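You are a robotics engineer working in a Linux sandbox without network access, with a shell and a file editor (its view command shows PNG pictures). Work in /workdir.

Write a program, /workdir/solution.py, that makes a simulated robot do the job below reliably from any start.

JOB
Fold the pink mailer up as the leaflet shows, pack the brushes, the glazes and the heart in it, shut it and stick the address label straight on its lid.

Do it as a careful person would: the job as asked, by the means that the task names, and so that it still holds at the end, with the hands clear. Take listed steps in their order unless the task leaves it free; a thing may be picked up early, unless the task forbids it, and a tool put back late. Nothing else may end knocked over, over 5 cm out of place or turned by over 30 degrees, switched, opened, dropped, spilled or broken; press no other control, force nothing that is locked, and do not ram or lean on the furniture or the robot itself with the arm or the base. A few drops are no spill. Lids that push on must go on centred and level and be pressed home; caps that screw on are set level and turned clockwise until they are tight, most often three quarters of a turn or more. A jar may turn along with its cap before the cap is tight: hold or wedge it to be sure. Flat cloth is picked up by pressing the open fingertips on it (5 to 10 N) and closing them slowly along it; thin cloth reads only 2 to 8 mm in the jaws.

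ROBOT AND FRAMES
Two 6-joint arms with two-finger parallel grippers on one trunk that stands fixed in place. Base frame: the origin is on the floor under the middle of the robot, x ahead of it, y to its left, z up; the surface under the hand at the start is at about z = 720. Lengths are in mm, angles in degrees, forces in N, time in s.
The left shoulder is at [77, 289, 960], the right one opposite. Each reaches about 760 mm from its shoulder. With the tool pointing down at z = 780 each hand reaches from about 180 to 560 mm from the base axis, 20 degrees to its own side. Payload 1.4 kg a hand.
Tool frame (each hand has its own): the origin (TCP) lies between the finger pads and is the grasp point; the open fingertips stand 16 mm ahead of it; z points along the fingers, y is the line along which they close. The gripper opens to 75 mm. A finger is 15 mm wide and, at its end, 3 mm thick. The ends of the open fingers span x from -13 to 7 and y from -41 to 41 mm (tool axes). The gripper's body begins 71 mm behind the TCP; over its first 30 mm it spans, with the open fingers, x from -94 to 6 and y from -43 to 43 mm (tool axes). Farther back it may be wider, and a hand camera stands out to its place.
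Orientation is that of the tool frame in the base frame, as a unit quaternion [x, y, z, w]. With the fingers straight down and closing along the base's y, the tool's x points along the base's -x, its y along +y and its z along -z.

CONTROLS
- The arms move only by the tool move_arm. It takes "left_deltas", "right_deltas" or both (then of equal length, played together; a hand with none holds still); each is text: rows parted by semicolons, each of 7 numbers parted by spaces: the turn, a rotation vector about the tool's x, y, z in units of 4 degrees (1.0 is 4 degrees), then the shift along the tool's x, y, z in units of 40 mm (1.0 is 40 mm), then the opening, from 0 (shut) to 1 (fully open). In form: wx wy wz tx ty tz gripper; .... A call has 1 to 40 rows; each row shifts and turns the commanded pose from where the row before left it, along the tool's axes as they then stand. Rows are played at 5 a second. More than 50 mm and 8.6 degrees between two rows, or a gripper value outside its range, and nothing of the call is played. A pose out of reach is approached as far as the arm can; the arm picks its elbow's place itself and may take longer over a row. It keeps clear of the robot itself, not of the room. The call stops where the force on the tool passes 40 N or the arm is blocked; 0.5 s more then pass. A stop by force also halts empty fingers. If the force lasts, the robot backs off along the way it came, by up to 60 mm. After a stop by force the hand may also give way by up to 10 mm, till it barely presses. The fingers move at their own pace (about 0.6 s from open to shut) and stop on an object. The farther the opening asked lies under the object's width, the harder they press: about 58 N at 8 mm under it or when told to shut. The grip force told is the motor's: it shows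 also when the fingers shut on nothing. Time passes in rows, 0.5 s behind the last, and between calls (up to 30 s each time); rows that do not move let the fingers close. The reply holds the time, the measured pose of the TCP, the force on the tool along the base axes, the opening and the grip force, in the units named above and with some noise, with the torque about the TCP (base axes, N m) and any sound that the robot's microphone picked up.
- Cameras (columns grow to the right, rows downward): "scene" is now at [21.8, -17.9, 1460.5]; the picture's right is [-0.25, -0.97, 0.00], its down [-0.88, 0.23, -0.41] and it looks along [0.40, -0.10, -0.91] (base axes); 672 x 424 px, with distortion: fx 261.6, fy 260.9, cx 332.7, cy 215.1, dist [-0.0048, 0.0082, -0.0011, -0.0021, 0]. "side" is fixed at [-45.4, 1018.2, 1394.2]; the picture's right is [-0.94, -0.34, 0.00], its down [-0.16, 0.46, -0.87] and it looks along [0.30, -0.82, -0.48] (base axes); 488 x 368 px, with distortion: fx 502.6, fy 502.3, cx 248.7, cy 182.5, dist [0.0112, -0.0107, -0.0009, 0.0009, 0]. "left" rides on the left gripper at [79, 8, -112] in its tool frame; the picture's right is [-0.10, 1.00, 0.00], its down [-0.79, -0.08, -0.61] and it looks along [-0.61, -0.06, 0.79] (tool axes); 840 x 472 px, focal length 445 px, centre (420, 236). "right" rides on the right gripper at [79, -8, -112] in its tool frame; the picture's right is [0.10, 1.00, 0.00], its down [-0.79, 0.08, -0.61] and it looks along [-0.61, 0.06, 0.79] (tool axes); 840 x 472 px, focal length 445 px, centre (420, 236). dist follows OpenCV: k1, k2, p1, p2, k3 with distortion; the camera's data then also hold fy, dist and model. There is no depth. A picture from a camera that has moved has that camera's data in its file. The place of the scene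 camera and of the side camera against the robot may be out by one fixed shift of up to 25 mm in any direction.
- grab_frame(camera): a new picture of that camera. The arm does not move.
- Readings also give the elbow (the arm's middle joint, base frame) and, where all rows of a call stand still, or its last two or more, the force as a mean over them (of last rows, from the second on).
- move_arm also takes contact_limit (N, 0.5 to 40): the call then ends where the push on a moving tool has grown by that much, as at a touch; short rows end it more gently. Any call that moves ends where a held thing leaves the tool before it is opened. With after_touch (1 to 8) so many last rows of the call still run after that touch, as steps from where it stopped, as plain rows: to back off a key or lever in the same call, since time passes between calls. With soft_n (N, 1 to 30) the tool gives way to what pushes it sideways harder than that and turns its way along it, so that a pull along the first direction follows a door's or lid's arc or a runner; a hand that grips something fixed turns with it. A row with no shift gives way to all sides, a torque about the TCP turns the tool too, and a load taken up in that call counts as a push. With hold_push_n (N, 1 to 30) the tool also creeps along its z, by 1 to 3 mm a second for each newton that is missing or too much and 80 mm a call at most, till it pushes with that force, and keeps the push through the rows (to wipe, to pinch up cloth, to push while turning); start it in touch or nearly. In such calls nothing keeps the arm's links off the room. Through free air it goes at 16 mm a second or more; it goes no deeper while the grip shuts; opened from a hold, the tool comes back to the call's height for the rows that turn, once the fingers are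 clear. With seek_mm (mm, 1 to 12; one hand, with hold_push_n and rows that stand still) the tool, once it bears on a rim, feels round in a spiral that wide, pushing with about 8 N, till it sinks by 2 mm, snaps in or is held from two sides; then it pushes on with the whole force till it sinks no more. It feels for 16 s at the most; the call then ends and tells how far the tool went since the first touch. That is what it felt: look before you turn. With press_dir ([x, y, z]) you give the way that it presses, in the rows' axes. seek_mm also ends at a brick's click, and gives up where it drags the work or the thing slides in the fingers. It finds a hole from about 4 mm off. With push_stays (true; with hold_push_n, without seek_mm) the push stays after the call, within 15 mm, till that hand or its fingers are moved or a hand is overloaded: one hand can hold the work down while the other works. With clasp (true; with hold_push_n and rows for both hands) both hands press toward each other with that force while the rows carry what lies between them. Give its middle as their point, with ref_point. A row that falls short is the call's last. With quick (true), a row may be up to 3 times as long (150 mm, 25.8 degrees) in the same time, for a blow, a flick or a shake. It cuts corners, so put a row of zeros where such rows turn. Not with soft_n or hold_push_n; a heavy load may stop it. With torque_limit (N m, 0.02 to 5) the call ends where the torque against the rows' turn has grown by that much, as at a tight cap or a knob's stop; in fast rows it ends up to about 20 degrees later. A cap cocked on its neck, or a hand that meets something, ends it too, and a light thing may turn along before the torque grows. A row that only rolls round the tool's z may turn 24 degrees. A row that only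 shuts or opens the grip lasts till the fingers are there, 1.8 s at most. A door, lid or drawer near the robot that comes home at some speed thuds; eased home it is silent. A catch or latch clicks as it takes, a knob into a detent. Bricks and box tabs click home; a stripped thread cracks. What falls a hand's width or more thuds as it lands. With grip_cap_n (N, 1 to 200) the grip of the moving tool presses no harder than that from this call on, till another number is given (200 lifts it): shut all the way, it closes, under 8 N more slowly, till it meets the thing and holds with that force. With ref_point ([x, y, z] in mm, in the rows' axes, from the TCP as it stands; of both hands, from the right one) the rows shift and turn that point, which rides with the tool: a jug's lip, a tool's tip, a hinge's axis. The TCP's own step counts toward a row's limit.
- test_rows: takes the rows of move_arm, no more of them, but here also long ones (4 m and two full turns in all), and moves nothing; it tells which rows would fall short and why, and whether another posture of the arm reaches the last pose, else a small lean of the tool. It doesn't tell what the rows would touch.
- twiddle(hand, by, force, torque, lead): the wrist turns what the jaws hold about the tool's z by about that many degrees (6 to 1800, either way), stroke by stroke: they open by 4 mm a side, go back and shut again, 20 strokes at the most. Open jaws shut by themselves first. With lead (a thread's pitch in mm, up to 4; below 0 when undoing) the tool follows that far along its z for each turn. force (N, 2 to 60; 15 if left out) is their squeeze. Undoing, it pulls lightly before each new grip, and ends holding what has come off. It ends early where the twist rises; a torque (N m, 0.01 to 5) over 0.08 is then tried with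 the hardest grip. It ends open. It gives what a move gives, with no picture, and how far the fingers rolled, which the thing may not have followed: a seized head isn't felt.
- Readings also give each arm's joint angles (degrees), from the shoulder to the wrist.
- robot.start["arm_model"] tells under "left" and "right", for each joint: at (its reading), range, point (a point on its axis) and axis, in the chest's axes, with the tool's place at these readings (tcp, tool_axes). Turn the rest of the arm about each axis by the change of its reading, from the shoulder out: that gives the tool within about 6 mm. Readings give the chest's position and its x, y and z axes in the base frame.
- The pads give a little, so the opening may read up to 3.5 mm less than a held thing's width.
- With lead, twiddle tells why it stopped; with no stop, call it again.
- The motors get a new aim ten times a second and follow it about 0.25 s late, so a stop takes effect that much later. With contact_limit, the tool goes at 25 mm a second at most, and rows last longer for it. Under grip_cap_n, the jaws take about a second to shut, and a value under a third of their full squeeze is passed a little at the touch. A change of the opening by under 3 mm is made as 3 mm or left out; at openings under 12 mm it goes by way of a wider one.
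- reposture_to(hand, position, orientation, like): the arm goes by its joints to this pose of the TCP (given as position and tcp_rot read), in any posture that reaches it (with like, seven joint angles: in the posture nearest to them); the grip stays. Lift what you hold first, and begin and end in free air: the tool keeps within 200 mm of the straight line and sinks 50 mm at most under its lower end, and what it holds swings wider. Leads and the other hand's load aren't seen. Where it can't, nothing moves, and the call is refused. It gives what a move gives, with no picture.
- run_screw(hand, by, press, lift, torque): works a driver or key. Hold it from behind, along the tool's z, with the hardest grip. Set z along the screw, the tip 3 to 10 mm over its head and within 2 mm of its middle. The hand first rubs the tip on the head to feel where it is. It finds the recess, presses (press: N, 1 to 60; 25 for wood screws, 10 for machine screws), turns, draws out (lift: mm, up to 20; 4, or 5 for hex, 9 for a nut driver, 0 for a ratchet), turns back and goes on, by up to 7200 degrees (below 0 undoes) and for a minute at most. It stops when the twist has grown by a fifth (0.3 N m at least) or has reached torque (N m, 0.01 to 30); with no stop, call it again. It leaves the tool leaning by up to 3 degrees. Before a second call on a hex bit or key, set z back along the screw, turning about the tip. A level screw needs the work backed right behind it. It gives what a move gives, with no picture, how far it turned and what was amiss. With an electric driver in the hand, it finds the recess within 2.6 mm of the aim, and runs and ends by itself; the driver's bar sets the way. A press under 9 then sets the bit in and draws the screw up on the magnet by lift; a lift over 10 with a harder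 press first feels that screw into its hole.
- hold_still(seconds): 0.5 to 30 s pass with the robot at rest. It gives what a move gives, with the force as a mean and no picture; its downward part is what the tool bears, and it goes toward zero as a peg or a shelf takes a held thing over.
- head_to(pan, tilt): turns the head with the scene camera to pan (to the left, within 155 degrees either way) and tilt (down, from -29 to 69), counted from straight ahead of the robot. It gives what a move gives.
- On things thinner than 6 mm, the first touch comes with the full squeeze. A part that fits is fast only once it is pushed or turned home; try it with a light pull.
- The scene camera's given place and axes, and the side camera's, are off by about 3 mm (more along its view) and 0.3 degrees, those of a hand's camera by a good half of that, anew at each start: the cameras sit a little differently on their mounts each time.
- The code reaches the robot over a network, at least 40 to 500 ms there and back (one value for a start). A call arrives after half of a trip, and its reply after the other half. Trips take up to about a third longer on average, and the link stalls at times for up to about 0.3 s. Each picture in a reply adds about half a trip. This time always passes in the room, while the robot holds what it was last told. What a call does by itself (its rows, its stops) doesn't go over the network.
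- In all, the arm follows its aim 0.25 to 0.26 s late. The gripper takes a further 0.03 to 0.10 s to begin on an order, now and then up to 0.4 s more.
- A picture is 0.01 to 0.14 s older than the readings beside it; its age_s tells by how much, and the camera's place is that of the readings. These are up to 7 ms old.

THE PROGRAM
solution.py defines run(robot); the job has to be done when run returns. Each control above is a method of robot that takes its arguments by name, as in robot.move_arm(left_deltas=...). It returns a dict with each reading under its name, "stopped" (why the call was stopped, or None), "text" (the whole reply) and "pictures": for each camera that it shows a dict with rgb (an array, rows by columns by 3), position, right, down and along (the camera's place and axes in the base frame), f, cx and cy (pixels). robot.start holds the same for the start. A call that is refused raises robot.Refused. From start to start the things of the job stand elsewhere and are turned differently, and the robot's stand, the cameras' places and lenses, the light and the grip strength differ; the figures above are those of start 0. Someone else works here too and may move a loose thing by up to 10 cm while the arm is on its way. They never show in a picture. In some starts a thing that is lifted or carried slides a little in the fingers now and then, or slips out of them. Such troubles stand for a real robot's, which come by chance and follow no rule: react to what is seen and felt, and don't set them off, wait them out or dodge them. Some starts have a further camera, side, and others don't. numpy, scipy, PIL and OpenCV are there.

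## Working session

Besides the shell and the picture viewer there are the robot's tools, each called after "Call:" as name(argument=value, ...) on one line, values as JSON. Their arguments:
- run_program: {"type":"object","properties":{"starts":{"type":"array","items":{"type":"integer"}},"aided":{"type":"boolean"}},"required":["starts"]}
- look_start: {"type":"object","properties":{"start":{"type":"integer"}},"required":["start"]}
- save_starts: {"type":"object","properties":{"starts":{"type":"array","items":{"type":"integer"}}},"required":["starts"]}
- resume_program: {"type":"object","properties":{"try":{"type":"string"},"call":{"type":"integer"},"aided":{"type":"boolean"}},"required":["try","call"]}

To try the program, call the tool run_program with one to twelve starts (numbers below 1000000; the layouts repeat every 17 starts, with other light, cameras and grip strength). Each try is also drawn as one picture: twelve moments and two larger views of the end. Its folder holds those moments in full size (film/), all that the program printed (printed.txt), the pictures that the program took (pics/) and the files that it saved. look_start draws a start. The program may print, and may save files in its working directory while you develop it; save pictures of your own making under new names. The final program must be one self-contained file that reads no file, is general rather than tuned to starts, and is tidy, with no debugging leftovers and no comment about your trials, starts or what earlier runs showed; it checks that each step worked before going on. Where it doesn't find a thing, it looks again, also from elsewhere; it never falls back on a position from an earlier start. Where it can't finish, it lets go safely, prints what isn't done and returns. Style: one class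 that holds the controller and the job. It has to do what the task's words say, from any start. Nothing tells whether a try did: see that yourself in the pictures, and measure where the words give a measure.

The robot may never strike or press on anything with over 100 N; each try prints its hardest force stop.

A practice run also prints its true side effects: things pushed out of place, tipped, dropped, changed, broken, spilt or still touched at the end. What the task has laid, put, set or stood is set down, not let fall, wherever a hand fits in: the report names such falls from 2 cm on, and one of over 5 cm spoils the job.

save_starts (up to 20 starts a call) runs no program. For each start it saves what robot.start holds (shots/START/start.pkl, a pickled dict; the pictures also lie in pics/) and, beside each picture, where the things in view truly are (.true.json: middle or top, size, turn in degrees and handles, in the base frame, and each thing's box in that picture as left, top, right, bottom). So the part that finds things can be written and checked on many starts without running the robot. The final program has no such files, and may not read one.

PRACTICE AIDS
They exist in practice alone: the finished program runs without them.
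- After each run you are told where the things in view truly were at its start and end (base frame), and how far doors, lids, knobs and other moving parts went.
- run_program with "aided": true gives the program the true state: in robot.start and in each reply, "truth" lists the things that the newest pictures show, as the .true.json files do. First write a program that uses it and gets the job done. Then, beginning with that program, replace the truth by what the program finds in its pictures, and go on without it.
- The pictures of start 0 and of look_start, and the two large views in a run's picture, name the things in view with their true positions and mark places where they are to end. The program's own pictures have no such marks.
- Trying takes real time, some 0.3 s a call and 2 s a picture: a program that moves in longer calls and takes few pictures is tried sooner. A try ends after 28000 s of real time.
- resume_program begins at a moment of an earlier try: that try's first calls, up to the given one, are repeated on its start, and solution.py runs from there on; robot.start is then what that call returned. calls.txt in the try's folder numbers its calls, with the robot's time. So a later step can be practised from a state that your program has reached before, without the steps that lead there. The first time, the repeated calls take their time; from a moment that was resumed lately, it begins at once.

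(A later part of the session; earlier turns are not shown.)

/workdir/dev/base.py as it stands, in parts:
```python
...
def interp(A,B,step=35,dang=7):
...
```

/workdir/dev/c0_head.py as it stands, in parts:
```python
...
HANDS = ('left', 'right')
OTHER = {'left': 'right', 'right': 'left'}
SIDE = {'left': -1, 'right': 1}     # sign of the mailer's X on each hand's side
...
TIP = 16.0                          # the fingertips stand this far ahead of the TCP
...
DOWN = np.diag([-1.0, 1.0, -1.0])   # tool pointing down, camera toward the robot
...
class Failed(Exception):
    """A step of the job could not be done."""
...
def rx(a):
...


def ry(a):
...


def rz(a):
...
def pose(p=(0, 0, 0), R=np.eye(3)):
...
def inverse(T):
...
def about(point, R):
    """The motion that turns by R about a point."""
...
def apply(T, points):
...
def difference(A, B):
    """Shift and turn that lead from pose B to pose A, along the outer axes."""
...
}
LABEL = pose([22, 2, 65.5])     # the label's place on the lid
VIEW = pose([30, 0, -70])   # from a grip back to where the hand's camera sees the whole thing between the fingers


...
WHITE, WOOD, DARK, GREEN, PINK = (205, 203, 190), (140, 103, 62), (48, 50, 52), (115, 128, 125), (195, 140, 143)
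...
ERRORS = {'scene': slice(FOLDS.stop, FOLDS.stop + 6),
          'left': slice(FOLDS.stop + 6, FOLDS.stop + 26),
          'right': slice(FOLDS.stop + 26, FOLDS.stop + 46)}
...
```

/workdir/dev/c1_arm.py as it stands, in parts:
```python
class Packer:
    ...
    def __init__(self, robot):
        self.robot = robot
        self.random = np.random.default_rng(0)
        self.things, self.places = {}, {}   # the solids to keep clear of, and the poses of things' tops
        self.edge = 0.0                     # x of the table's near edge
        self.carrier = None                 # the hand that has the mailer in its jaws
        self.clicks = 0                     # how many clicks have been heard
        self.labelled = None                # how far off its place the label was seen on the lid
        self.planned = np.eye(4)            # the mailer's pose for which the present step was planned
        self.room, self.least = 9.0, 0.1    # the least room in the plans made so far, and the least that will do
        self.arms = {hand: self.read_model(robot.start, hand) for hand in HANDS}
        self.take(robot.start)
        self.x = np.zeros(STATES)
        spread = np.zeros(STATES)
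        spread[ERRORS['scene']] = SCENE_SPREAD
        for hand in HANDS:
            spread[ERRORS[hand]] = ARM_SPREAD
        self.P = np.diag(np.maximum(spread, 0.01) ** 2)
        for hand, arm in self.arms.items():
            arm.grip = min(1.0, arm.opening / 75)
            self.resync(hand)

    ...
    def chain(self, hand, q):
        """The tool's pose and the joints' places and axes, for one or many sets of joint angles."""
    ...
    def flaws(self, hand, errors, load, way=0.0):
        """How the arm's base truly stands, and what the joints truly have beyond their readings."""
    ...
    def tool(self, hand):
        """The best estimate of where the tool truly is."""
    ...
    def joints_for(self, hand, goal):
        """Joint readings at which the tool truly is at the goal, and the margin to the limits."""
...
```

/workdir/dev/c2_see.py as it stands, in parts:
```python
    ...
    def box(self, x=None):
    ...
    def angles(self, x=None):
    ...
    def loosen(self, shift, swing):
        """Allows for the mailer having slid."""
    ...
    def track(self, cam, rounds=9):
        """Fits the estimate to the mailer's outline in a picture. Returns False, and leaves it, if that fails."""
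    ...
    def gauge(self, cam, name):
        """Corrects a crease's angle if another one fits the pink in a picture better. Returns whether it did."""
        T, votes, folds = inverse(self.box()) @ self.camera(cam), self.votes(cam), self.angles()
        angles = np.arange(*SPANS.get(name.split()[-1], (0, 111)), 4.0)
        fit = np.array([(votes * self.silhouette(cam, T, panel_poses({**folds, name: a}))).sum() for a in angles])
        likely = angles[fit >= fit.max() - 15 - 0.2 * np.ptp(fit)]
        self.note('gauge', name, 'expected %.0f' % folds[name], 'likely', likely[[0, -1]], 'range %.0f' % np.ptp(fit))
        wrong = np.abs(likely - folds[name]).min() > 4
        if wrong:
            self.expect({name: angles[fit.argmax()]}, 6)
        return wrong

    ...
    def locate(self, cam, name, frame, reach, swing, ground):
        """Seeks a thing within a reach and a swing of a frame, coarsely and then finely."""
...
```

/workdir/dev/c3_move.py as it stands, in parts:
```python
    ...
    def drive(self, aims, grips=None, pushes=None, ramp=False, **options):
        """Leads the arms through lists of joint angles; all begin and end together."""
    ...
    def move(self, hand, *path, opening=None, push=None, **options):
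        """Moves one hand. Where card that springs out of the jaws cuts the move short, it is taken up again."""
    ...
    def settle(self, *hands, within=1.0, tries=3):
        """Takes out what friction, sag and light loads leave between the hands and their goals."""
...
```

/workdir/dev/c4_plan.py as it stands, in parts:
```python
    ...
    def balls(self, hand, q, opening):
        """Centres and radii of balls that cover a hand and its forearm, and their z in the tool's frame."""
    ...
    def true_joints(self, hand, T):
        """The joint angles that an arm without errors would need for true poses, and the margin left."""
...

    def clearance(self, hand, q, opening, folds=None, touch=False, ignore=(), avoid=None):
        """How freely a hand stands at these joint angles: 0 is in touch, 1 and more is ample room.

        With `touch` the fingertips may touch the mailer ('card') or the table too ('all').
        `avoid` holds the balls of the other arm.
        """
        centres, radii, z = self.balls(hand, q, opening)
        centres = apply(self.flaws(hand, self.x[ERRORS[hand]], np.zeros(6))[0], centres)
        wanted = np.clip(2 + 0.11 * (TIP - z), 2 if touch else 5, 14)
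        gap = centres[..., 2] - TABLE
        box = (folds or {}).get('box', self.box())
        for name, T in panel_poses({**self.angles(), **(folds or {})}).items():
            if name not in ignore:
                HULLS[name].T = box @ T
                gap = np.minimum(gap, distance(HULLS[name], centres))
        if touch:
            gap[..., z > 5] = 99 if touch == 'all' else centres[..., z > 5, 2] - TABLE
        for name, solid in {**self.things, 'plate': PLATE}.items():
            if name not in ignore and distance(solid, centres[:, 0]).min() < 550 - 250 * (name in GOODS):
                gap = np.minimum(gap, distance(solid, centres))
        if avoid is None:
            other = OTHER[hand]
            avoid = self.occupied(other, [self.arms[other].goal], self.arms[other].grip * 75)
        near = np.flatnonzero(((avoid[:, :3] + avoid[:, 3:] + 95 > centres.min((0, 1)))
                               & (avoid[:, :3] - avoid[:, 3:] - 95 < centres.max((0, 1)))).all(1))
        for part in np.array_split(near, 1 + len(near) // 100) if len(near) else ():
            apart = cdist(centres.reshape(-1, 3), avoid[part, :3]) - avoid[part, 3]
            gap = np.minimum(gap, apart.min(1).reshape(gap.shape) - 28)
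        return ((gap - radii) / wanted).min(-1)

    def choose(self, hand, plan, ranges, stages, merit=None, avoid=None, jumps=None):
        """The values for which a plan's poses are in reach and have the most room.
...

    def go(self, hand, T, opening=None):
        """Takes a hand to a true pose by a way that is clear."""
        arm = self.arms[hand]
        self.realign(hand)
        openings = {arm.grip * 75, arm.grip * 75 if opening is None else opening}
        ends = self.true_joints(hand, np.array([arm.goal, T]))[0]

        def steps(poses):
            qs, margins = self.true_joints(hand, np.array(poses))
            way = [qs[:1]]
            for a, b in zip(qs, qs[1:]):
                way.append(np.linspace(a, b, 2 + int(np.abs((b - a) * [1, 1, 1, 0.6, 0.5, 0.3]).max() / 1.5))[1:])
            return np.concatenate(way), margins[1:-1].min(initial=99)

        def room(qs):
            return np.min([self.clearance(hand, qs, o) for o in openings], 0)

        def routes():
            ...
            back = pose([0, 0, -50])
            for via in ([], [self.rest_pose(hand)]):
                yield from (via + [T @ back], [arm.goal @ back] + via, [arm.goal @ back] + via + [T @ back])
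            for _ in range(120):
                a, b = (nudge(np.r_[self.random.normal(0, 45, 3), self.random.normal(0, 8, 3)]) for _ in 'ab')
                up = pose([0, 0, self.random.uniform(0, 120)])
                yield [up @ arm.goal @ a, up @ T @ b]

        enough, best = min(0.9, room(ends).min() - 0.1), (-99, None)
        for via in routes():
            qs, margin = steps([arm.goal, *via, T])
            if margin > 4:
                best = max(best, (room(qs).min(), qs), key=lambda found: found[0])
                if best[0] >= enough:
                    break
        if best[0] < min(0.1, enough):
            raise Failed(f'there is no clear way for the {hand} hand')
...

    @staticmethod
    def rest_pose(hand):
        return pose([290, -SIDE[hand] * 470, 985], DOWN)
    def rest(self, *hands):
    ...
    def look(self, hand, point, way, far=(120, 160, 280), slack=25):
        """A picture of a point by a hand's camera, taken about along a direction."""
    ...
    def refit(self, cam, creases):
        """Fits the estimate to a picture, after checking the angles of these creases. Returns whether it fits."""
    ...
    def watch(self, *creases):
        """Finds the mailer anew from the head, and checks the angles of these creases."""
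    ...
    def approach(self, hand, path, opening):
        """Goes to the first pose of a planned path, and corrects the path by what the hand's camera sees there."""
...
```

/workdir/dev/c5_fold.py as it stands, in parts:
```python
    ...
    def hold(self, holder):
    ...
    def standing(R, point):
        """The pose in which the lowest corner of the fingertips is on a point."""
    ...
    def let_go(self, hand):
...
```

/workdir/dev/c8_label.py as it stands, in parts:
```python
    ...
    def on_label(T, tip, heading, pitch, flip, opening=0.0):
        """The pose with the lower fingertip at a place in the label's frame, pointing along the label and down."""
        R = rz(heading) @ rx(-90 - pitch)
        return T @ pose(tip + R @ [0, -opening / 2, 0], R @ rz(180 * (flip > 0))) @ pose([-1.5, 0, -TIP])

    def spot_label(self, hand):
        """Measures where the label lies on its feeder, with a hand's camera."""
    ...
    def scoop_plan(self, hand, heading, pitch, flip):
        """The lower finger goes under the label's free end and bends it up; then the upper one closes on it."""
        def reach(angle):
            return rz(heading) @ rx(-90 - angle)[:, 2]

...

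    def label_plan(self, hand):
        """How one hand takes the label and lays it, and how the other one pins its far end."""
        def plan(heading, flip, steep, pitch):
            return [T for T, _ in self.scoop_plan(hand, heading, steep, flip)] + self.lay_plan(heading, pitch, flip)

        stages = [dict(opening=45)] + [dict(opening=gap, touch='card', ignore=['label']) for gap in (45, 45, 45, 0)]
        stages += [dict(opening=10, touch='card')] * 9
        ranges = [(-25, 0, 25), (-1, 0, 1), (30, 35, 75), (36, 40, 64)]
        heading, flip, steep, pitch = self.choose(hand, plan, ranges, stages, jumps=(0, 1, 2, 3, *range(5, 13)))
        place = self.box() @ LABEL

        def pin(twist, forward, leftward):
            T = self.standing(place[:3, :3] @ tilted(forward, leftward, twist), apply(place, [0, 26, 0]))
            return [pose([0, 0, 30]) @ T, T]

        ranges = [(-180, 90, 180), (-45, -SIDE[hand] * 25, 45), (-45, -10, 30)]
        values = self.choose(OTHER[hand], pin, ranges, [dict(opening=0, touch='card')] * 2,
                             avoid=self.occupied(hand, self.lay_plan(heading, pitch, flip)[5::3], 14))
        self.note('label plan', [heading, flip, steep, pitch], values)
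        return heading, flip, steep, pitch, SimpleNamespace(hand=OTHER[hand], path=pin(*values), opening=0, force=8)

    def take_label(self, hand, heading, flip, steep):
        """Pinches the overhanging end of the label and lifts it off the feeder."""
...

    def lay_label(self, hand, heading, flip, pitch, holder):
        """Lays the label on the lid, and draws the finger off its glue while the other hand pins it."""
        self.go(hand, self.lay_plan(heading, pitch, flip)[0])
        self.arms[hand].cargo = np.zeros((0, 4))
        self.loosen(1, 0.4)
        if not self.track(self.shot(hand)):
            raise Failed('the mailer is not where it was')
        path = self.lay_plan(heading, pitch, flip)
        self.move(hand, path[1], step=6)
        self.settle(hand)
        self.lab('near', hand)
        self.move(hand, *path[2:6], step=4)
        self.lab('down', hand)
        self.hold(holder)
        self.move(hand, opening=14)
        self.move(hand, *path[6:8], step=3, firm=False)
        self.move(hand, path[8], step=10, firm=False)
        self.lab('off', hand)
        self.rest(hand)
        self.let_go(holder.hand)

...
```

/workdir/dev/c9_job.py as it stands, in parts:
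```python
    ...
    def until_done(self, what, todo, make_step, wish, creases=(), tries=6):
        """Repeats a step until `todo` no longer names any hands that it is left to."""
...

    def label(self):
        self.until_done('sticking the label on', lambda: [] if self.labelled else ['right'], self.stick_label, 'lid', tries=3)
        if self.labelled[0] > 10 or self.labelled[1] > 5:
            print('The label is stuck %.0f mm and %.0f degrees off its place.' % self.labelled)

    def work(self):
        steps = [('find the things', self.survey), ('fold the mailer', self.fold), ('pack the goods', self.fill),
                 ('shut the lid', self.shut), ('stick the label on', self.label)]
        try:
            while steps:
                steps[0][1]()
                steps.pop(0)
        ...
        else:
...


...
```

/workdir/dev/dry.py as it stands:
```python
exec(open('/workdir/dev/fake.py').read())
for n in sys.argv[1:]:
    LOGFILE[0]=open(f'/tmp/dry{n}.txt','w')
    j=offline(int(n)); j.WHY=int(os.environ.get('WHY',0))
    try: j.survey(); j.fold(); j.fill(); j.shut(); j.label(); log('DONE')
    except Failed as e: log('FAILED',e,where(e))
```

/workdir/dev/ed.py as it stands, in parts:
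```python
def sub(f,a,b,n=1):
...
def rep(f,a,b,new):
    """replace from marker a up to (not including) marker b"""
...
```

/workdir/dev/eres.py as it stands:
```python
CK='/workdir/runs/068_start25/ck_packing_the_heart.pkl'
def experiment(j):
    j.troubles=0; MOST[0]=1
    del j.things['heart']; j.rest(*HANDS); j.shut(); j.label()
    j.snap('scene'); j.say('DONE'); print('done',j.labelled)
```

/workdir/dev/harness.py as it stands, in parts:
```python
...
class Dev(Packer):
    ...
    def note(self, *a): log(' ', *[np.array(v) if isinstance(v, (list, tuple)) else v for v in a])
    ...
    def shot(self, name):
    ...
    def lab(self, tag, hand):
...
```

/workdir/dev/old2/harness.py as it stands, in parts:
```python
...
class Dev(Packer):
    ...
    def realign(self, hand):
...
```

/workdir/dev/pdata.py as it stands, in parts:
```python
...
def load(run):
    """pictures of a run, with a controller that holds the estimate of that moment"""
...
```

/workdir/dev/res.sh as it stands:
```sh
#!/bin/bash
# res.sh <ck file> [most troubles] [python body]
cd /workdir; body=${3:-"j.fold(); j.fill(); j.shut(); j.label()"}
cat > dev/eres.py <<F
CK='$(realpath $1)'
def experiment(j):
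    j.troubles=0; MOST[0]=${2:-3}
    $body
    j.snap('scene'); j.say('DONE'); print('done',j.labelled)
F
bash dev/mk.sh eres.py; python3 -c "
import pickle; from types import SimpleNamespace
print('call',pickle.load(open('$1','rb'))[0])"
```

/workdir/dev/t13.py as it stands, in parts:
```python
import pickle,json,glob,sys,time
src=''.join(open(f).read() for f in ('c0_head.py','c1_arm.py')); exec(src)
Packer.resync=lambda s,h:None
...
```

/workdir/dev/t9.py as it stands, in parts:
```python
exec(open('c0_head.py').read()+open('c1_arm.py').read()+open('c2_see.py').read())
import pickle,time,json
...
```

```bash
cd /workdir/dev && cat > /tmp/g.py <<'E'
exec(open('/workdir/dev/pdata.py').read())
D=load('069_start25')
for e in D[-8:]:
    j=e.j
    b={h:j.balls(h,j.arms[h].q,j.arms[h].opening) for h in HANDS}
    d=cdist(b['left'][0],b['right'][0])-b['left'][1][:,None]-b['right'][1]
    i,k=np.unravel_index(d.argmin(),d.shape)
    print(e.tag,e.cam.name,'gap %.0f'%d.min(),b['left'][0][i],b['left'][2][i],b['right'][0][k],b['right'][2][k],j.arms['left'].q,j.arms['right'].q)
E
python3 /tmp/g.py; grep -n "^68[0-9]" ../runs/069_start25/calls.txt | cut -c1-330; grep -h -c "would meet" ../runs/0[4-6]*/log.txt | sort | uniq -c
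```

```text
669 right gap 334 [ 114.9  333.6 1220.5] -200.0 [ 282.4  -13.3 1038.4] -200.0 [-31.5   9.7  93.   76.3  91.6 -30.2] [ 52.2  31.5 107.9  19.2 126.4 -37.8]
671 right gap 347 [ 114.4  333.4 1220.5] -200.0 [264.5 -12.2 994.4] -200.0 [-31.6   9.6  93.   76.3  91.6 -30.2] [ 54.6  36.1 112.9  11.3 127.2 -34.9]
682 right gap 46 [408.7 -31.6 866.3] -62.0 [360.7 -34.2 847.4] 0.0 [ 33.3  68.5  44.1  71.3  70.6 105.2] [ 59.3  29.1 113.4  21.2 129.  -29.4]
691 scene gap 569 [ 106.5  328.1 1222. ] -200.0 [ 127.4 -341.  1217.5] -200.0 [-31.2   7.5  96.6  73.6  91.2 -29.2] [-31.2  12.9  89.6  80.5  89.1 -31.8]
693 right gap 593 [ 106.1  327.9 1222. ] -200.0 [ 255.4 -345.6 1152.6] -200.0 [-31.2   7.4  96.6  73.6  91.2 -29.2] [-13.1  43.2  82.3  63.5  74.7  22.3]
695 right gap 490 [ 106.1  327.9 1222. ] -200.0 [ 246.7 -233.2 1184.6] -200.0 [-31.2   7.4  96.7  73.6  91.2 -29.2] [ 19.7  17.9 101.3  63.4 114.  -51.1]
697 right gap 589 [ 106.1  327.9 1222. ] -200.0 [ 231.9 -347.8 1171.3] -200.0 [-31.2   7.4  96.7  73.6  91.3 -29.2] [-15.5  36.9  87.3  64.   72.4  28.6]
698 scene gap 589 [ 106.1  327.9 1222. ] -200.0 [ 231.9 -347.8 1171.3] -200.0 [-31.2   7.4  96.7  73.6  91.3 -29.2] [-15.5  36.9  87.3  64.   72.4  28.6]
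680:680 1548.0 s move_arm
681:681 1549.3 s move_arm
682:682 1549.5 s grab_frame
683:683 1550.9 s move_arm
684:684 1552.0 s move_arm
685:685 1552.9 s move_arm
686:686 1553.8 s move_arm
687:687 1559.0 s move_arm
688:688 1560.3 s move_arm
689:689 1561.3 s move_arm
     16 0
      1 1
      1 2
```

```bash
cd /workdir/dev && cat > /tmp/g.py <<'E'
import pickle
D=pickle.load(open('/workdir/runs/069_start25/data.pkl','rb'))
for d in D[-7:-4]: print(d['tag'], d['truth'].get('address label'))
print(D[-5]['truth']['pink mailer'], D[-5]['truth']['pink mailer lid'])
E
python3 - <<'E'
exec(open('/workdir/dev/fake.py').read())
exec(open('/tmp/g.py').read())
E
cat c6_lid.py | sed -n 48,105p; cat c7_pack.py
```

```text
671 {'name': 'address label', 'centre': [409.0, -58.0, 794.0], 'size': [50.0, 76.0, 0.0], 'yaw': -95.0, 'tilt': 5, 'foot_top_z': [783.0, 806.0]}
682 {'name': 'address label', 'centre': [404.0, -59.0, 785.0], 'size': [50.0, 76.0, 0.0], 'yaw': -94.0, 'tilt': 2, 'foot_top_z': [783.0, 787.0]}
691 {'name': 'address label', 'centre': [413.0, -60.0, 795.0], 'size': [50.0, 76.0, 0.0], 'yaw': -93.0, 'tilt': 7, 'foot_top_z': [789.0, 801.0]}
{'name': 'pink mailer', 'centre': [413.0, -34.0, 721.0], 'size': [196.0, 118.0, 3.0], 'yaw': -88.0, 'tilt': 0, 'foot_top_z': [720.0, 723.0]} {'name': 'pink mailer lid', 'centre': [414.0, -34.0, 792.0], 'moves': 'turns', 'axis': [0.03, -1.0, 0.0], 'pivot': [471.0, -32.0, 784.0], 'now': 81.8, 'shut_open': [90.0, 0.0]}
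        def heading(angle):
            return np.array([0, -np.cos(np.radians(angle)), np.sin(np.radians(angle))])

        def spots(rise, bend):
            """The crease of the flap, and where the fingertips bear on the lid and on the flap."""
            edge = np.array([0, 59, 64.25]) + 114.5 * heading(rise)
            return (edge, edge - (27 if rise < 40 else 22) * heading(rise) + CARD / 2 * heading(rise + 90),
                    edge + 32 * heading(rise - bend) + CARD / 2 * heading(rise - bend + 90))

        steps = []      # the rear fingertip's place, the hand's lean toward the front, the opening, the creases
        for rise, behind in ((open_at, 12), ((open_at + 82) / 2, 2), (82, 1)) if open_at > 75 else ():
            steps.append((spots(rise, 80)[0] + 22 * heading(-100) + [0, behind, 0], 8, 75, rise, 80))
        steps += [(spots(rise, 80)[1], lean, 75, rise, 80) for rise, lean in ((64, -2), (50, -6), (38, 0))
                  if rise < max(open_at + 8, 40)]
        for rise, bend in ((38, 88), (38, 101), (37, 113), (36, 124), (28, 123), (21, 118)):
            _, rear, front = spots(rise, bend)
            lean = np.degrees(np.arctan2(*(rear - front)[:0:-1]))
            steps.append((rear, lean, np.linalg.norm(rear - front), rise, bend))
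        steps += [(spots(rise, 90)[1], lean, gap, rise, 98)
                  for rise, lean, gap in ((19, 18, 50), (16, 4, 62), (8, 2, 64), (1, 2, 64))]

        def plan(across, outward):
            poses = [self.box() @ pose(rear + [s * across, 0, 0], rx(lean) @ ry(s * outward) @ rz(90 + 90 * s) @ DOWN)
                     @ pose([-1.5, s * gap / 2, -TIP]) for rear, lean, gap, _, _ in steps]
            return [poses[0] @ pose([0, 0, -70]), *poses]

        stages = [dict(opening=gap, touch='card', folds={'lid': 90 - rise, 'flap': bend}, ignore=['lid', 'flap'])
                  for _, _, gap, rise, bend in (steps[0], *steps)]
        path = plan(*self.choose(hand, plan, [(10, 30, 45), (0, 20, 35)], stages))
        holder = self.wall_hold(OTHER[hand], [stage['folds'] for stage in stages[1::3]], self.occupied(hand, path[::2], 75))
        yield
        path = self.approach(hand, path, 75)
        self.hold(holder)
        for T, (_, _, gap, rise, bend) in zip(path[1:], steps):
            push = heading(rise - 90) * (rise < 100) + heading(rise - bend - 90) * (bend - 80) / 13 * (rise > 20)
            self.move(hand, T, opening=gap, ramp=True, step=7, firm=False, push=self.box()[:3, :3] @ push)
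            if rise == open_at or 30 < rise < 40:
                self.settle(hand, within=2, tries=2)
            self.say('shut %d %d' % (rise, bend), hand)
        self.move(hand, push=[0, 0, -12])
        self.say('pressed', hand)
        self.move(hand, push=[0, 0, 0])
        self.move(hand, pose([0, 0, 55]) @ self.arms[hand].goal, step=10)
        self.expect({'lid': 90, 'flap': 89}, 3)
        self.let_go(holder.hand)
        self.check_lid(hand)

    def check_lid(self, hand):
        """Sees from the side how far the lid is down."""
        self.rest(hand)
        for hand in (hand, OTHER[hand]):
            with suppress(Failed):
                cam = self.look(hand, apply(self.box(), [0, 0, 70]), self.box()[:3, :3] @ [-SIDE[hand], 0, -0.6], (200, 240, 330))
                self.rest(hand)
                if self.refit(cam, ['lid', 'flap']):
                    self.say('lid checked')
                    return
        self.watch('lid')

    # ------------------------------------------------------------ packing

    def packed(self, name):
        """Whether a thing was last seen in the tray, clear of where the wings and the flap come down."""
        good = GOODS[name]
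        outline = disc(good.length / 2) if name == 'heart' else oblong(good.length, good.width - 2)
        X, Y, _ = apply(inverse(self.box()) @ self.places[name], np.c_[outline, 0 * outline[:, 0]]).T
        return np.abs(X).max() < 86 and -55 < Y.min() and Y.max() < 63

    def find(self, hand, name):
        """Seeks a thing that is not where it was: from the head, and then with a hand's camera from several places."""
        self.rest(hand)
        if self.seek(self.watch(), name, 330, 180):
            return
        last = self.places[name][:3, 3]
        for point in (last, *(last + rz(angle) @ [90, 0, 0] for angle in (0, 120, 240)), self.box()[:3, 3]):
            way = (point - self.arms[hand].base) * [1, 1, 0]
            try:
                cam = self.look(hand, point, 0.4 * unit(way) - [0, 0, 1], (190, 260, 320), 35)
            except Failed:
                continue
            if self.seek(cam, name, 130 + np.linalg.norm(point - last), 180):
                return
        raise Failed(f'the {name} cannot be found')

    def pack_plan(self, hand, name):
        """The grip on a thing, and its place in the tray, that suit both the picking up and the setting down."""
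        good, start = GOODS[name], self.places[name]

        def layout(lean, roll, flip, around):
            R = rx(roll) @ rz(180 * (flip > 0)) @ ry(-lean) @ DOWN
            grip = pose([good.handle, 0, 0], R) @ pose([1, 0, 6 - TIP])
            tips = apply(grip, [(x, y * (good.width / 2 + 5), TIP) for x in (-4, 7) for y in (-1, 1)])
            return (pose([0, 0, 3.5 - good.height - tips[:, 2].min()]) @ grip,
                    pose([0, good.row, CARD + good.height], rz(good.yaw + 180 * (around > 0))))

        def plan(*values):
            grip, place = layout(*values)
            T = self.box() @ place @ grip
            return [start @ grip @ VIEW, start @ grip, pose([0, 0, 85]) @ T, T]

        wide = min(good.width + 22, 75)
        stages = [dict(opening=wide), dict(opening=wide, touch='all', ignore=[name, 'board']),
                  dict(opening=good.width), dict(opening=good.width + 7, touch='all', ignore=['floor', name])]
        ranges = [(-35, 15, 55), (-25, 0, 25), (-1, 0, 1), (-1, 0, 1)]
        return layout(*self.choose(hand, plan, ranges, stages, jumps=(0, 2)))

    def pick(self, hand, name):
        """Picks a thing up from where the hand's camera sees it. Returns the grip on it and its place in the tray."""
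        arm, good = self.arms[hand], GOODS[name]
        for _ in range(5):
            grip, place = self.pack_plan(hand, name)
            planned = self.places[name]
            self.go(hand, planned @ grip @ VIEW, min(good.width + 22, 75))
            if not self.seek(self.shot(hand), name, 35, 18):
                self.find(hand, name)
            elif np.abs(difference(self.places[name], planned)).max() < 14:
                break
        else:
            raise Failed(f'the {name} cannot be made out')
        T = self.places[name] @ grip
        self.move(hand, pose([0, 0, 24]) @ T, step=10)
        self.settle(hand, tries=2)
        self.move(hand, T, step=6)
        self.settle(hand, tries=1)
        self.move(hand, opening=0, grip_cap_n=12)
        self.say('gripped', hand)
        if not -6 < arm.opening - good.width < 5:
            raise Failed(f'the fingers missed the {name}')
        del self.things[name]
        along = np.linspace(-1, 1, 7) * (good.length - good.width) / 2
        arm.cargo = np.c_[apply(inverse(grip), [(x, 0, -good.height / 2) for x in along]), np.full(7, good.width / 2)]
        self.move(hand, pose([0, 0, 40]) @ T, step=8)
        return grip, place

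    def pack(self, hand, name):
        """Sets a thing down in the tray and nudges it back into its row."""
        arm, good = self.arms[hand], GOODS[name]
        self.pack_plan(hand, name)
        yield
        grip, place = self.pick(hand, name)
        path = self.approach(hand, [pose([0, 0, z]) @ self.planned @ place @ grip for z in (85, 24, 0)], None)
        self.say('carried', hand)
        if arm.opening < good.width - 8:
            raise Failed(f'the {name} slipped out of the fingers')
        self.move(hand, path[1], step=10)
        self.settle(hand, tries=2)
        self.move(hand, path[2], step=5)
        self.move(hand, push=[0, 0, -2])
        self.say('set', hand)
        self.move(hand, opening=good.width + 7, push=[0, 0, 0], grip_cap_n=200)
        arm.cargo = np.zeros((0, 4))
        self.move(hand, path[1], step=6)
        back, T = self.box()[:3, 1], pose([0, 0, 2]) @ path[2]
        if good.end > good.row:
            first, last = -good.width / 2 - 12, good.end - good.width / 2 - good.row - 4
            spread = 2 * max(last + good.row - 10, 0)
            self.move(hand, pose(first * back) @ path[1], opening=0, step=10)
            self.move(hand, pose(first * back) @ T, step=8)
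            self.move(hand, pose((last - spread / 2) * back) @ T, opening=spread, ramp=True, step=4)
            self.settle(hand, tries=1)
            self.say('nudged', hand)
            self.move(hand, pose(-6 * back + [0, 0, 2]) @ arm.goal, step=6)
        self.move(hand, pose([0, 0, 65]) @ arm.goal, step=12)
        self.move(hand, path[0], opening=75, step=12)
        self.places[name] = self.box() @ pose([0, good.end - good.row, 0]) @ place
        cam = self.shot(hand)
        self.loosen(2, 1)
        if not (self.track(cam) and self.seek(cam, name, 30, 18)):
            self.find(hand, name)
        self.say('packed')
```

```bash
cd /workdir/dev && cat > /tmp/e.py <<'E'
from ed import *
sub('c0_head.py', "LABEL = pose([22, 2, 65.5])     # the label's place on the lid\nVIEW = pose([30, 0, -70])   #",
 "LABEL = pose([22, 2, 65.5])         # the label's place on the lid\nNIP = np.array([0, -27.0, 0])       # where the fingertips pinch the label\nVIEW = pose([30, 0, -70])           #")
sub('c8_label.py', "R = rz(heading) @ rx(-90 - pitch)\n", "R = rx(-pitch) @ rz(heading) @ rx(-90)\n")
rep('c8_label.py', "        def reach(angle):", "    def label_plan(", '''        flat, steep = (rx(-angle) @ rz(heading)[:, 1] for angle in (0, pitch))
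        wide, under = np.interp(pitch, (35, 70), (30, 56)), NIP - 11 * flat + 11 * steep
        tips = [(under - 45 * steep, wide), (under - 6 * flat, wide), (under, wide), (NIP, wide), (NIP, 0)]
        return [(self.on_label(self.places['label'], tip, heading, pitch, flip, gap), gap) for tip, gap in tips]

    def lay_plan(self, heading, pitch, flip, nip=NIP):
        """The far end of the label comes down first; then the rest is rolled down toward the fingers."""
        place, poses = self.box() @ LABEL, []
        for chord, lift in ((pitch + 3, 25), (pitch + 3, 6), (pitch, 0), (0.7 * pitch, 0), (0.4 * pitch, 0), (9, 0)):
            length = (39 - nip[1]) * (1 - np.radians(pitch - chord) ** 2 / 10)
            tip = np.array([nip[0], 38, lift]) + rx(-chord) @ [0, -length, 0]
            poses.append(self.on_label(place, tip, heading, pitch, flip))
        away = [pose(place[:3, :3] @ rz(heading) @ [0, -back, back / 5]) @ poses[-1] for back in (14, 35)]
        return [*poses, *away, pose([0, 0, 30]) @ away[-1]]

''')
s=open('c8_label.py').read()
s=s[:s.index("    def lay_label(")]+'''    def label_in_jaws(self, hand, heading, flip):
        """The true heading and place of the fingertips on the label, as the other hand's camera sees them."""
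        for way in ([0, -0.2, -1], [0.3 * SIDE[hand], -0.2, -1]):
            with suppress(Failed):
                cam = self.look(OTHER[hand], apply(self.tool(hand), [0, 0, 45]), self.box()[:3, :3] @ way, (170, 200, 300))
                self.track(cam)
                held = self.tool(hand) @ inverse(self.on_label(np.eye(4), NIP, heading, 0, flip))
                score, T = max((self.locate(cam, 'label', held @ about(NIP, rx(-sag)), 15, 24, PINK)
                                for sag in range(-4, 13, 4)), key=lambda found: found[0])
                T = inverse(T) @ self.tool(hand)
                self.note('in jaws', '%.2f' % score, np.degrees(np.arctan2(-T[0, 2], T[1, 2])) - heading, apply(T, [1.5, 0, TIP]), T[2, 2])
                if score > 0.6:
                    return np.degrees(np.arctan2(-T[0, 2], T[1, 2])), apply(T, [1.5, 0, TIP])
        if self.locate(self.shot('scene'), 'label', self.places['label'], 20, 24, DARK)[0] > 0.6:
            raise Failed('the label has stayed on its feeder')
        return heading, NIP

    def lay_label(self, hand, heading, flip, pitch, holder):
        """Lays the label on the lid, and draws the finger off its glue while the other hand pins it."""
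        for _ in range(3):
            self.go(hand, self.lay_plan(heading, pitch, flip)[0])
            self.loosen(1, 0.4)
            if self.track(self.shot(hand)):
                break
            self.loosen(10, 5)
            self.watch()
        heading, nip = self.label_in_jaws(hand, heading, flip)
        path = self.lay_plan(heading, pitch, flip, nip)
        self.move(hand, path[1], step=6)
        self.settle(hand, within=0.6)
        self.lab('near', hand)
        self.arms[hand].cargo, self.label_laid = np.zeros((0, 4)), True
        self.move(hand, *path[2:6], step=4, firm=False)
        self.lab('down', hand)
        with suppress(Failed):
            self.hold(holder)
        self.move(hand, opening=14, firm=False)
        self.move(hand, *path[6:8], step=3, firm=False)
        self.move(hand, path[8], step=10, firm=False)
        self.lab('off', hand)
        self.let_go(holder.hand)
        self.rest(hand)

    def stick_label(self, hand):
        """Takes the label from its feeder and lays it on the lid."""
        self.label_plan(hand)
        yield
        self.spot_label(hand)
        self.planned = self.box()
        heading, flip, steep, pitch, holder = self.label_plan(hand)
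        self.take_label(hand, heading, flip, steep)
        self.lay_label(hand, heading, flip, pitch, holder)

    def press_label(self, hand):
        """Dabs the label down all over with the open fingertips, and sees how far it is off its place."""
        def plan(twist, forward):
            place = self.box() @ LABEL
            R = place[:3, :3] @ rz(90 if twist > 0 else -90) @ ry(forward) @ DOWN
            path = [self.standing(R, apply(place, [0, y, 0])) for y in np.linspace(30, -30, 6)]
            return [pose([0, 0, 40]) @ path[0], *path]

        path = plan(*self.choose(hand, plan, [(-1, 0, 1), (-40, 0, 40)], [dict(opening=26, touch='card')] * 7))
        yield
        for T in self.approach(hand, path, 26)[1:]:
            self.move(hand, pose([0, 0, 7]) @ T, step=8)
            self.move(hand, T, push=[0, 0, -8], step=3)
            self.lab('dab', hand)
            self.move(hand, pose([0, 0, 7]) @ T, push=[0, 0, 0], step=3)
        self.let_go(hand)
        cam = self.look(hand, apply(self.box(), [0, 0, 66]), self.box()[:3, :3] @ [-0.3 * SIDE[hand], 0.1, -1], (180, 220, 300))
        self.rest(hand)
        self.refit(cam, ())
        score, T = self.locate(cam, 'label', self.box() @ LABEL, 45, 30, PINK)
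        error = difference(T, self.box() @ LABEL)
        self.note('label on lid', '%.2f' % score, error[[0, 1, 5]])
        if score > 0.6:
            self.label_off = np.hypot(*error[:2]), abs(error[5])
'''
open('c8_label.py','w').write(s)
sub('c1_arm.py', "        self.labelled = None                # how far off its place the label was seen on the lid\n",
 "        self.label_laid = False             # whether the label has been brought down on the lid\n        self.label_off = None               # by how many mm and degrees it was then seen off its place\n")
rep('c9_job.py', "    def label(self):", "    def work(self):", '''    def label(self):
        self.until_done('laying the label', lambda: [] if self.label_laid else ['right'], self.stick_label, 'lid', tries=3)
        self.until_done('pressing the label on', lambda: [] if self.label_off else HANDS, self.press_label, 'lid', tries=2)
        if self.label_off[0] > 10 or self.label_off[1] > 5:
            print('The label is stuck %.0f mm and %.0f degrees off its place.' % self.label_off)

''')
sub('c2_see.py', "likely = angles[fit >= fit.max() - 15 - 0.2 * np.ptp(fit)]",
 "panel = 2500 * (cam.fx / np.linalg.norm(T[:3, 3])) ** 2\n        likely = angles[fit >= fit.max() - 15 - 0.2 * min(np.ptp(fit), panel)]")
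sub('c6_lid.py', "(bend - 80) / 13", "(bend - 80) / 16")
# routes
sub('c4_plan.py', "touch=False, ignore=(), avoid=None):", "touch=False, ignore=(), avoid=None, apart=28):")
sub('c4_plan.py', "`avoid` holds the balls of the other arm.", "`avoid` holds the balls of the other arm, which are to be kept `apart`.")
sub('c4_plan.py', """            apart = cdist(centres.reshape(-1, 3), avoid[part, :3]) - avoid[part, 3]
            gap = np.minimum(gap, apart.min(1).reshape(gap.shape) - 28)""", """            gaps = cdist(centres.reshape(-1, 3), avoid[part, :3]) - avoid[part, 3]
            gap = np.minimum(gap, gaps.min(1).reshape(gap.shape) - apart)""")
rep('c4_plan.py', "    def go(self, hand, T, opening=None):", "        def steps(poses):", '''    def route(self, hand, T, openings, apart):
        """Joint angles along a clear way to a pose. Where it begins or ends close to something, it soon gains room."""
        arm = self.arms[hand]

''')
sub('c4_plan.py', "self.clearance(hand, qs, o) for o in openings", "self.clearance(hand, qs, opening, apart=apart) for opening in openings")
rep('c4_plan.py', "        enough, best = min(0.9, room(ends)", "    @staticmethod\n    def rest_pose", '''        first, last = room(self.true_joints(hand, np.array([arm.goal, T]))[0]) - 0.1
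        best = (-99, -99, None)
        for via in routes():
            qs, margin = steps([arm.goal, *via, T])
            if margin > 4:
                rooms, gain = room(qs), 0.07 * np.arange(len(qs))
                wanted = np.minimum(np.minimum(first + gain, last + gain[::-1]), 0.9)
                best = max(best, ((rooms - wanted).min(), rooms.min(), qs), key=lambda found: found[0])
                if best[0] >= 0:
                    break
        if best[1] < min(0.1, first, last):
            raise Failed(f'there is no clear way for the {hand} hand')
        return best[2]

    def go(self, hand, T, opening=None):
        """Takes a hand to a true pose by a way that is clear; wider of the other arm, if the robot refuses to pass it."""
        arm, base = self.arms[hand], self.flaws(hand, self.x[ERRORS[hand]], np.zeros(6))[0]
        opening = arm.grip * 75 if opening is None else opening
        self.realign(hand)
        for apart in (28, 45, 62):
            goals = base @ self.chain(hand, self.route(hand, T, {arm.grip * 75, opening}, apart)[2:-1:2])[0]
            arm.goal, arm.trim = T, arm.trim * 0.5
            if self.drive({hand: [self.joints_for(hand, G)[0] for G in (*goals, T)]}, {hand: opening / 75}, firm=False):
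                return self.realign(hand)
            if 'the other arm' not in self.reply['text']:
                break
        raise Failed(f'the {hand} arm was stopped on its way')

''')
E
python3 /tmp/e.py && sed -i "s/j.labelled/j.label_off/" res.sh e51.py dry.py harness.py; grep -n "labelled\|label_error\|stick_label\|press_label" *.py | grep -v "^c8\|^e[0-9]" | cut -c1-200; sed -n 60,94p harness.py | cut -c1-230
```

```text
c1_arm.py:13:        self.labelled = None                # how far off its place the label was seen on the lid
c9_job.py:76:        self.until_done('sticking the label on', lambda: [] if self.labelled else ['right'], self.stick_label, 'lid', tries=3)
c9_job.py:77:        if self.labelled[0] > 10 or self.labelled[1] > 5:
c9_job.py:78:            print('The label is stuck %.0f mm and %.0f degrees off its place.' % self.labelled)
c9_job.py:93:            print('The mailer is folded, packed, shut and labelled.')
eres.py:5:    j.snap('scene'); j.say('DONE'); print('done',j.labelled)
        n, t, d = pickle.load(open(ck, 'rb')); j = cls.__new__(cls); j.__dict__.update(d); j.robot = Counter(robot, n); j.reply = robot.start; j.robot.truth = {'pink mailer': dict(centre=[*j.x[:2], 722], yaw=j.x[2], tilt=0)}; j.to
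        j.__dict__.setdefault('clicks', 0)
        for a in j.arms.values(): a.__dict__.setdefault('retreat', [])
        return j
    def recover(self, *a):
        self.troubles = getattr(self, 'troubles', 0) + 1
        if self.troubles > MOST[0]: raise KeyboardInterrupt
        super().recover(*a)
    def note(self, *a): log(' ', *[np.array(v) if isinstance(v, (list, tuple)) else v for v in a])
    def tracked(self, cam, n, agree, x): log('  track', cam.name, n, '%.2f' % agree, 'moved', (x - self.x)[:3])
    def shot(self, name):
        cam = super().shot(name)
        if self.KEEP:
            Dev.DATA.append(dict(tag=self.robot.n, cam={k: v for k, v in cam.__dict__.items() if k not in ('rgb', 'light', 'pink', 'hidden', 'raw')}, png=cv2.imencode('.png', cam.raw)[1], x=self.x.copy(), P=self.P.copy(),
                                 truth=dict(self.robot.truth), q={h: self.arms[h].q for h in HANDS}, o={h: self.arms[h].opening for h in HANDS}, places=dict(self.places)))
        return cam
    def chosen(self, hand, plan, stages, avoid, room, v):
        if room < max(self.least, 0.5) and self.WHY: self.why(hand, plan(*v), stages, avoid, v, room)
    def why(self, hand, poses, stages, avoid, v, room):
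        q, m = self.true_joints(hand, np.array(poses)); out = []
        for k, st in enumerate(stages):
            c = self.clearance(hand, q[k:k + 1], avoid=avoid, **st)[0]; s = '%d:' % k
            if m[k] < 6: s += ' lim%.0f %s' % (m[k], q[k].astype(int))
            if c < 0.6:
                s += ' c%.1f' % c
                for n in [*PANELS, *self.things, 'plate']:
                    if self.clearance(hand, q[k:k + 1], avoid=avoid, **{**st, 'ignore': [*st.get('ignore', ()), n]})[0] > c + 0.01: s += ' ' + n; break
                else: s += ' arm' if self.clearance(hand, q[k:k + 1], avoid=np.array([[0, 0, 9e3, 1.]]), **st)[0] > c + 0.01 else ' table?'
            if len(s) > 3: out.append(s)
        log('    why', plan_name(), hand, np.array(v), 'room %.2f' % room, '; '.join(out)[:260])
    def goods(self):
        m = self.robot.truth.get('pink mailer')
        if not m: return ''
        B = inverse(pose([*m['centre'][:2], 720], rz(m['yaw'])))
        return '; '.join('%s %s y%d t%d' % (n[:3], apply(B, t['centre']), wrap(t['yaw'] - m['yaw']), t['tilt']) for n, t in self.robot.truth.items() if n in (*GOODS, 'address label') and np.abs(apply(B, t['centre'])[:2]).max() < 1Traceback (most recent call last):
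  File "/tmp/e.py", line 1, in <module>
    from ed import *
ModuleNotFoundError: No module named 'ed'
```

```bash
cd /workdir/dev && PYTHONPATH=. python3 /tmp/e.py && sed -i "s/j.__dict__.setdefault('clicks', 0)/j.__dict__.setdefault('clicks', 0); j.__dict__.setdefault('label_laid', False); j.__dict__.setdefault('label_off', None)/" harness.py && grep -n "label" dry.py | cut -c1-200; cd .. && bash dev/res.sh runs/069_start25/ck_bending_the_lid_by_80_degrees.pkl 2 "j.label()" && python3 -m pyflakes solution.py | head
```

```text
5:    try: j.survey(); j.fold(); j.fill(); j.shut(); j.label(); log('DONE')
call 645
python3.13: No module named pyflakes
```

Call:
resume_program(try="069_start25", call=645, aided=true)

```text
start 25: the program ran to its end; ended at 1623 s after 76 calls; force stops 0; side effects: none; picture: runs/070_start25/film.png
truly, at the start (base frame, mm): pink mailer middle [375.0, -1.0, 721.0], turned -76.0 degrees; brushes middle [533.0, 399.0, 738.0], turned -58.0 degrees; pink mailer inside top [379.0, 0.0, 723.0], turned -76.0 degrees; glazes middle [471.0, 357.0, 739.0], turned -53.0 degrees; heart middle [419.0, 298.0, 738.0], turned -62.0 degrees; address label middle [413.0, -312.0, 795.0], turned -116.0 degrees; label feeder middle [453.0, -332.0, 757.0], turned -116.0 degrees; pink mailer left inner wall middle [326.0, 192.0, 721.0], turned to 0.0 degrees (shut 90.0, open 0.0); pink mailer left wall top middle [334.0, 159.0, 721.0], turned to -0.0 degrees (shut 90.0, open 0.0); pink mailer left outer wall middle [343.0, 125.0, 721.0], turned to -0.0 degrees (shut 90.0, open 0.0); pink mailer left back ear middle [432.0, 139.0, 721.0], turned to 0.0 degrees (shut 90.0, open 0.0); pink mailer left front ear middle [259.0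, 94.0, 721.0], turned to -0.0 degrees (shut 90.0, open 0.0); goods board middle [471.0, 357.0, 725.0], turned -56.0 degrees; pink mailer left lid wing middle [523.0, 151.0, 721.0], turned to 0.0 degrees (shut 90.0, open 0.0); pink mailer right inner wall middle [425.0, -194.0, 721.0], turned to 0.0 degrees (shut 90.0, open 0.0); pink mailer back wall middle [463.0, 22.0, 721.0], turned to -0.0 degrees (shut 90.0, open 0.0)
truly, at the end (base frame, mm): pink mailer middle [407.0, -31.0, 721.0], turned -90.0 degrees; glazes middle [422.0, -32.0, 732.0], turned -90.0 degrees; heart middle [383.0, -33.0, 731.0], turned -89.0 degrees; address label middle [407.0, -56.0, 784.0], turned -90.0 degrees; label feeder middle [453.0, -332.0, 757.0], turned -116.0 degrees; goods board middle [471.0, 357.0, 725.0], turned -56.0 degrees; pink mailer right wall top middle [407.0, -127.0, 785.0], turned to 88.7 degrees (shut 90.0, open 0.0); pink mailer right front ear middle [374.0, -127.0, 752.0], turned to 89.7 degrees (shut 90.0, open 0.0); pink mailer right outer wall middle [407.0, -130.0, 753.0], turned to 89.6 degrees (shut 90.0, open 0.0); pink mailer right inner wall middle [407.0, -123.0, 754.0], turned to 90.6 degrees (shut 90.0, open 0.0); pink mailer right lid wing middle [407.0, -119.0, 759.0], turned to 89.1 degrees (shut 90.0, open 0.0)
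truly, parts that move: pink mailer left inner wall turns from 90 (shut) to 0 (open) degrees: 0 at the start, 0 to 90.9 on the way, 90.9 at the end; pink mailer left wall top turns from 90 (shut) to 0 (open) degrees: -0 at the start, -0 to 88.6 on the way, 88.5 at the end; pink mailer left outer wall turns from 90 (shut) to 0 (open) degrees: -0 at the start, -0 to 89.6 on the way, 89.6 at the end; pink mailer left back ear turns from 90 (shut) to 0 (open) degrees: 0 at the start, 0 to 0 on the way, 0 at the end; pink mailer left front ear turns from 90 (shut) to 0 (open) degrees: -0 at the start, -0 to -0 on the way, -0 at the end; pink mailer left lid wing turns from 90 (shut) to 0 (open) degrees: 0 at the start, 0 to 89.1 on the way, 89.1 at the end; pink mailer right inner wall turns from 90 (shut) to 0 (open) degrees: 0 at the start, 0 to 90.6 on the way, 90.6 at the end; pink mailer back wall turns from 90 (shut) to 0 (open) degrees: -0 at the start, -0 to 91.2 on the way, 91.2 at the end
done None
```

```bash
cd /workdir && cut -c1-150 runs/070_start25/log.txt; ls runs/070_start25/pics | tr '\n' ' '
```

```text
  label plan [-4.5 -0.1 35.  48.2] [137.4  20.5 -15. ]
  rehearsed lid right [408.4 -32.1 -90.2] 1.05 False
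  label 0.89 [-1.2 -1.5  1.5]
  label plan [-4.2 -0.1 36.  48.2] [159.5  14.1 -14.6]
#653 scoop 0 label [413.0, -312.0, 795.0] yaw -116.0 tilt 0 [795.0, 796.0] tip [ 389.8 -300.1  800. ] o30.7 bru [ 0. 43. 11.] y0 t0; gla [ 1. 16. 12.]
#655 scoop 1 label [413.0, -312.0, 796.0] yaw -116.0 tilt 0 [795.0, 798.0] tip [ 399.2 -302.   803.3] o30.7 bru [ 0. 43. 11.] y0 t0; gla [ 1. 16. 12.]
#657 scoop 2 label [413.0, -313.0, 800.0] yaw -116.0 tilt 0 [795.0, 805.0] tip [ 401.3 -301.8  809.8] o30.7 bru [ 0. 43. 11.] y0 t0; gla [ 1. 16. 12.]
#659 scoop 3 label [415.0, -313.0, 802.0] yaw -117.0 tilt 0 [795.0, 810.0] tip [ 394.8 -300.4  803.5] o0.2 bru [ 0. 43. 11.] y0 t0; gla [ 1. 16. 12.] 
#662 lifted label [408.0, -308.0, 850.0] yaw -116.0 tilt 39 [826.0, 875.0] tip [ 392.5 -298.3  868. ] o0.2 bru [ 0. 43. 11.] y0 t0; gla [ 1. 16. 12.] 
  track right 178 0.98 moved [-0.1 -0.4 -0. ]
  track left 207 0.99 moved [-0.1  0.5  0.1]
  in jaws 0.76 0.48985119982263603 [ -2.5 -25.5  -0. ] 0.06957172829170484
#671 near label [423.0, -55.0, 820.0] yaw -90.0 tilt 52 [790.0, 850.0] tip [407.8 -52.  841.2] o0.2 bru [ 0. 43. 11.] y0 t0; gla [ 1. 16. 12.] y0 t0; 
#673 down label [412.0, -56.0, 795.0] yaw -90.0 tilt 1 [785.0, 805.0] tip [388.  -52.4 795.9] o0.2 bru [ 0. 43. 11.] y0 t0; gla [ 1. 16. 12.] y0 t0; h
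#680 t1547 holds l miss[-0.9 -1.4 -1. ] F[1 0 9] o0 | box[407, -32, 721] y-90 t0 F89 B91 L91 T88 lt88 ro89 rt88 ri90 lw89 rw89
#684 off label [407.0, -56.0, 785.0] yaw -90.0 tilt 2 [782.0, 787.0] tip [352.4 -47.9 832.7] o14.4 bru [ 0. 43. 11.] y0 t0; gla [ 1. 16. 12.] y1 t0; h
#688 t1568 STEP laying the label | box[407, -31, 721] y-90 t0 F89 B91 L91 T88 lt88 li90 ro89 rt88 ri90 lw89 rw89 | off [ 1.3 -1.  -0.1] rt+5 bru [ 0. 
MARK laying_the_label call 688 time 1568 cpu 10
  rehearsed lid left [408.3 -32.  -90.1] 2.67 False
  track left 151 0.52 moved [-0.4  0.5  0.4]
#693 dab label [407.0, -56.0, 784.0] yaw -90.0 tilt 2 [782.0, 786.0] tip [436.5 -53.1 785.5] o25.9 bru [ 0. 43. 11.] y0 t0; gla [ 1. 16. 12.] y1 t0; h
#697 dab label [407.0, -56.0, 784.0] yaw -90.0 tilt 2 [782.0, 786.0] tip [424.3 -50.1 784.6] o25.9 bru [ 0. 43. 11.] y0 t0; gla [ 1. 15. 12.] y0 t0; h
#701 dab label [407.0, -56.0, 784.0] yaw -90.0 tilt 2 [782.0, 786.0] tip [411.7 -50.4 784.4] o25.9 bru [ 0. 43. 11.] y0 t0; gla [ 1. 15. 12.] y0 t0; h
#705 dab label [407.0, -56.0, 784.0] yaw -90.0 tilt 2 [782.0, 786.0] tip [400.3 -50.4 784.3] o25.9 bru [ 0. 43. 11.] y0 t0; gla [ 1. 15. 12.] y0 t0; h
#709 dab label [407.0, -56.0, 784.0] yaw -90.0 tilt 2 [782.0, 786.0] tip [389.  -48.3 784. ] o25.9 bru [ 0. 43. 11.] y0 t0; gla [ 1. 15. 12.] y0 t0; h
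#713 dab label [407.0, -56.0, 784.0] yaw -90.0 tilt 2 [782.0, 786.0] tip [375.6 -49.5 783.3] o25.9 bru [ 0. 43. 11.] y0 t0; gla [ 1. 15. 12.] y0 t0; h
  track left 137 0.89 moved [0.6 0.3 0.1]
  label on lid 0.67 [-2.1 -1.1 -0.5]
#720 t1622 STEP pressing the label on | box[407, -31, 721] y-90 t0 F89 B91 L91 T88 rfe89 lt88 li90 ro89 rt88 ri90 lw89 rw89 | off [ 1.5 -0.2  0.4] rt+
MARK pressing_the_label_on call 720 time 1622 cpu 12
#721 t1622 DONE | box[407, -31, 721] y-90 t0 F89 B91 L91 T88 rfe89 lt88 li90 ro89 rt88 ri90 lw89 rw89 | off [ 1.5 -0.2  0.4] rt+5 bru [ 0. 43. 11.] y0
708_right.json 708_right.png 714_right.json 714_right.png 716_right.json 716_right.png 718_right.json 718_right.png 720_right.json 720_right.png 723_right.json 723_right.png 725_right.json 725_right.png 727_left.json 727_left.png 732_right.json 732_right.png 734_right.json 734_right.png 745_right.json 745_right.png 752_left.json 752_left.png 755_left.json 755_left.png 759_left.json 759_left.png 763_left.json 763_left.png 767_left.json 767_left.png 771_left.json 771_left.png 775_left.json 775_left.png 781_left.json 781_left.png 783_scene.json 783_scene.png 
```

```bash
cd /workdir && python3 dev/mont.py 070_start25 2 700 '727_left' '781_left' '775_left' 2>&1 | tail -1; ls runs/070_start25/film | tr '\n' ' '
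```

```text
ValueError: max() iterable argument is empty
00_1403s.png 01_1403s.png 02_1480s.png 03_1480s.png 04_1480s.png 05_1562s.png 06_1562s.png 07_1623s.png 08_1623s.png 09_1623s.png 10_1623s.png 11_1623s.png 
```

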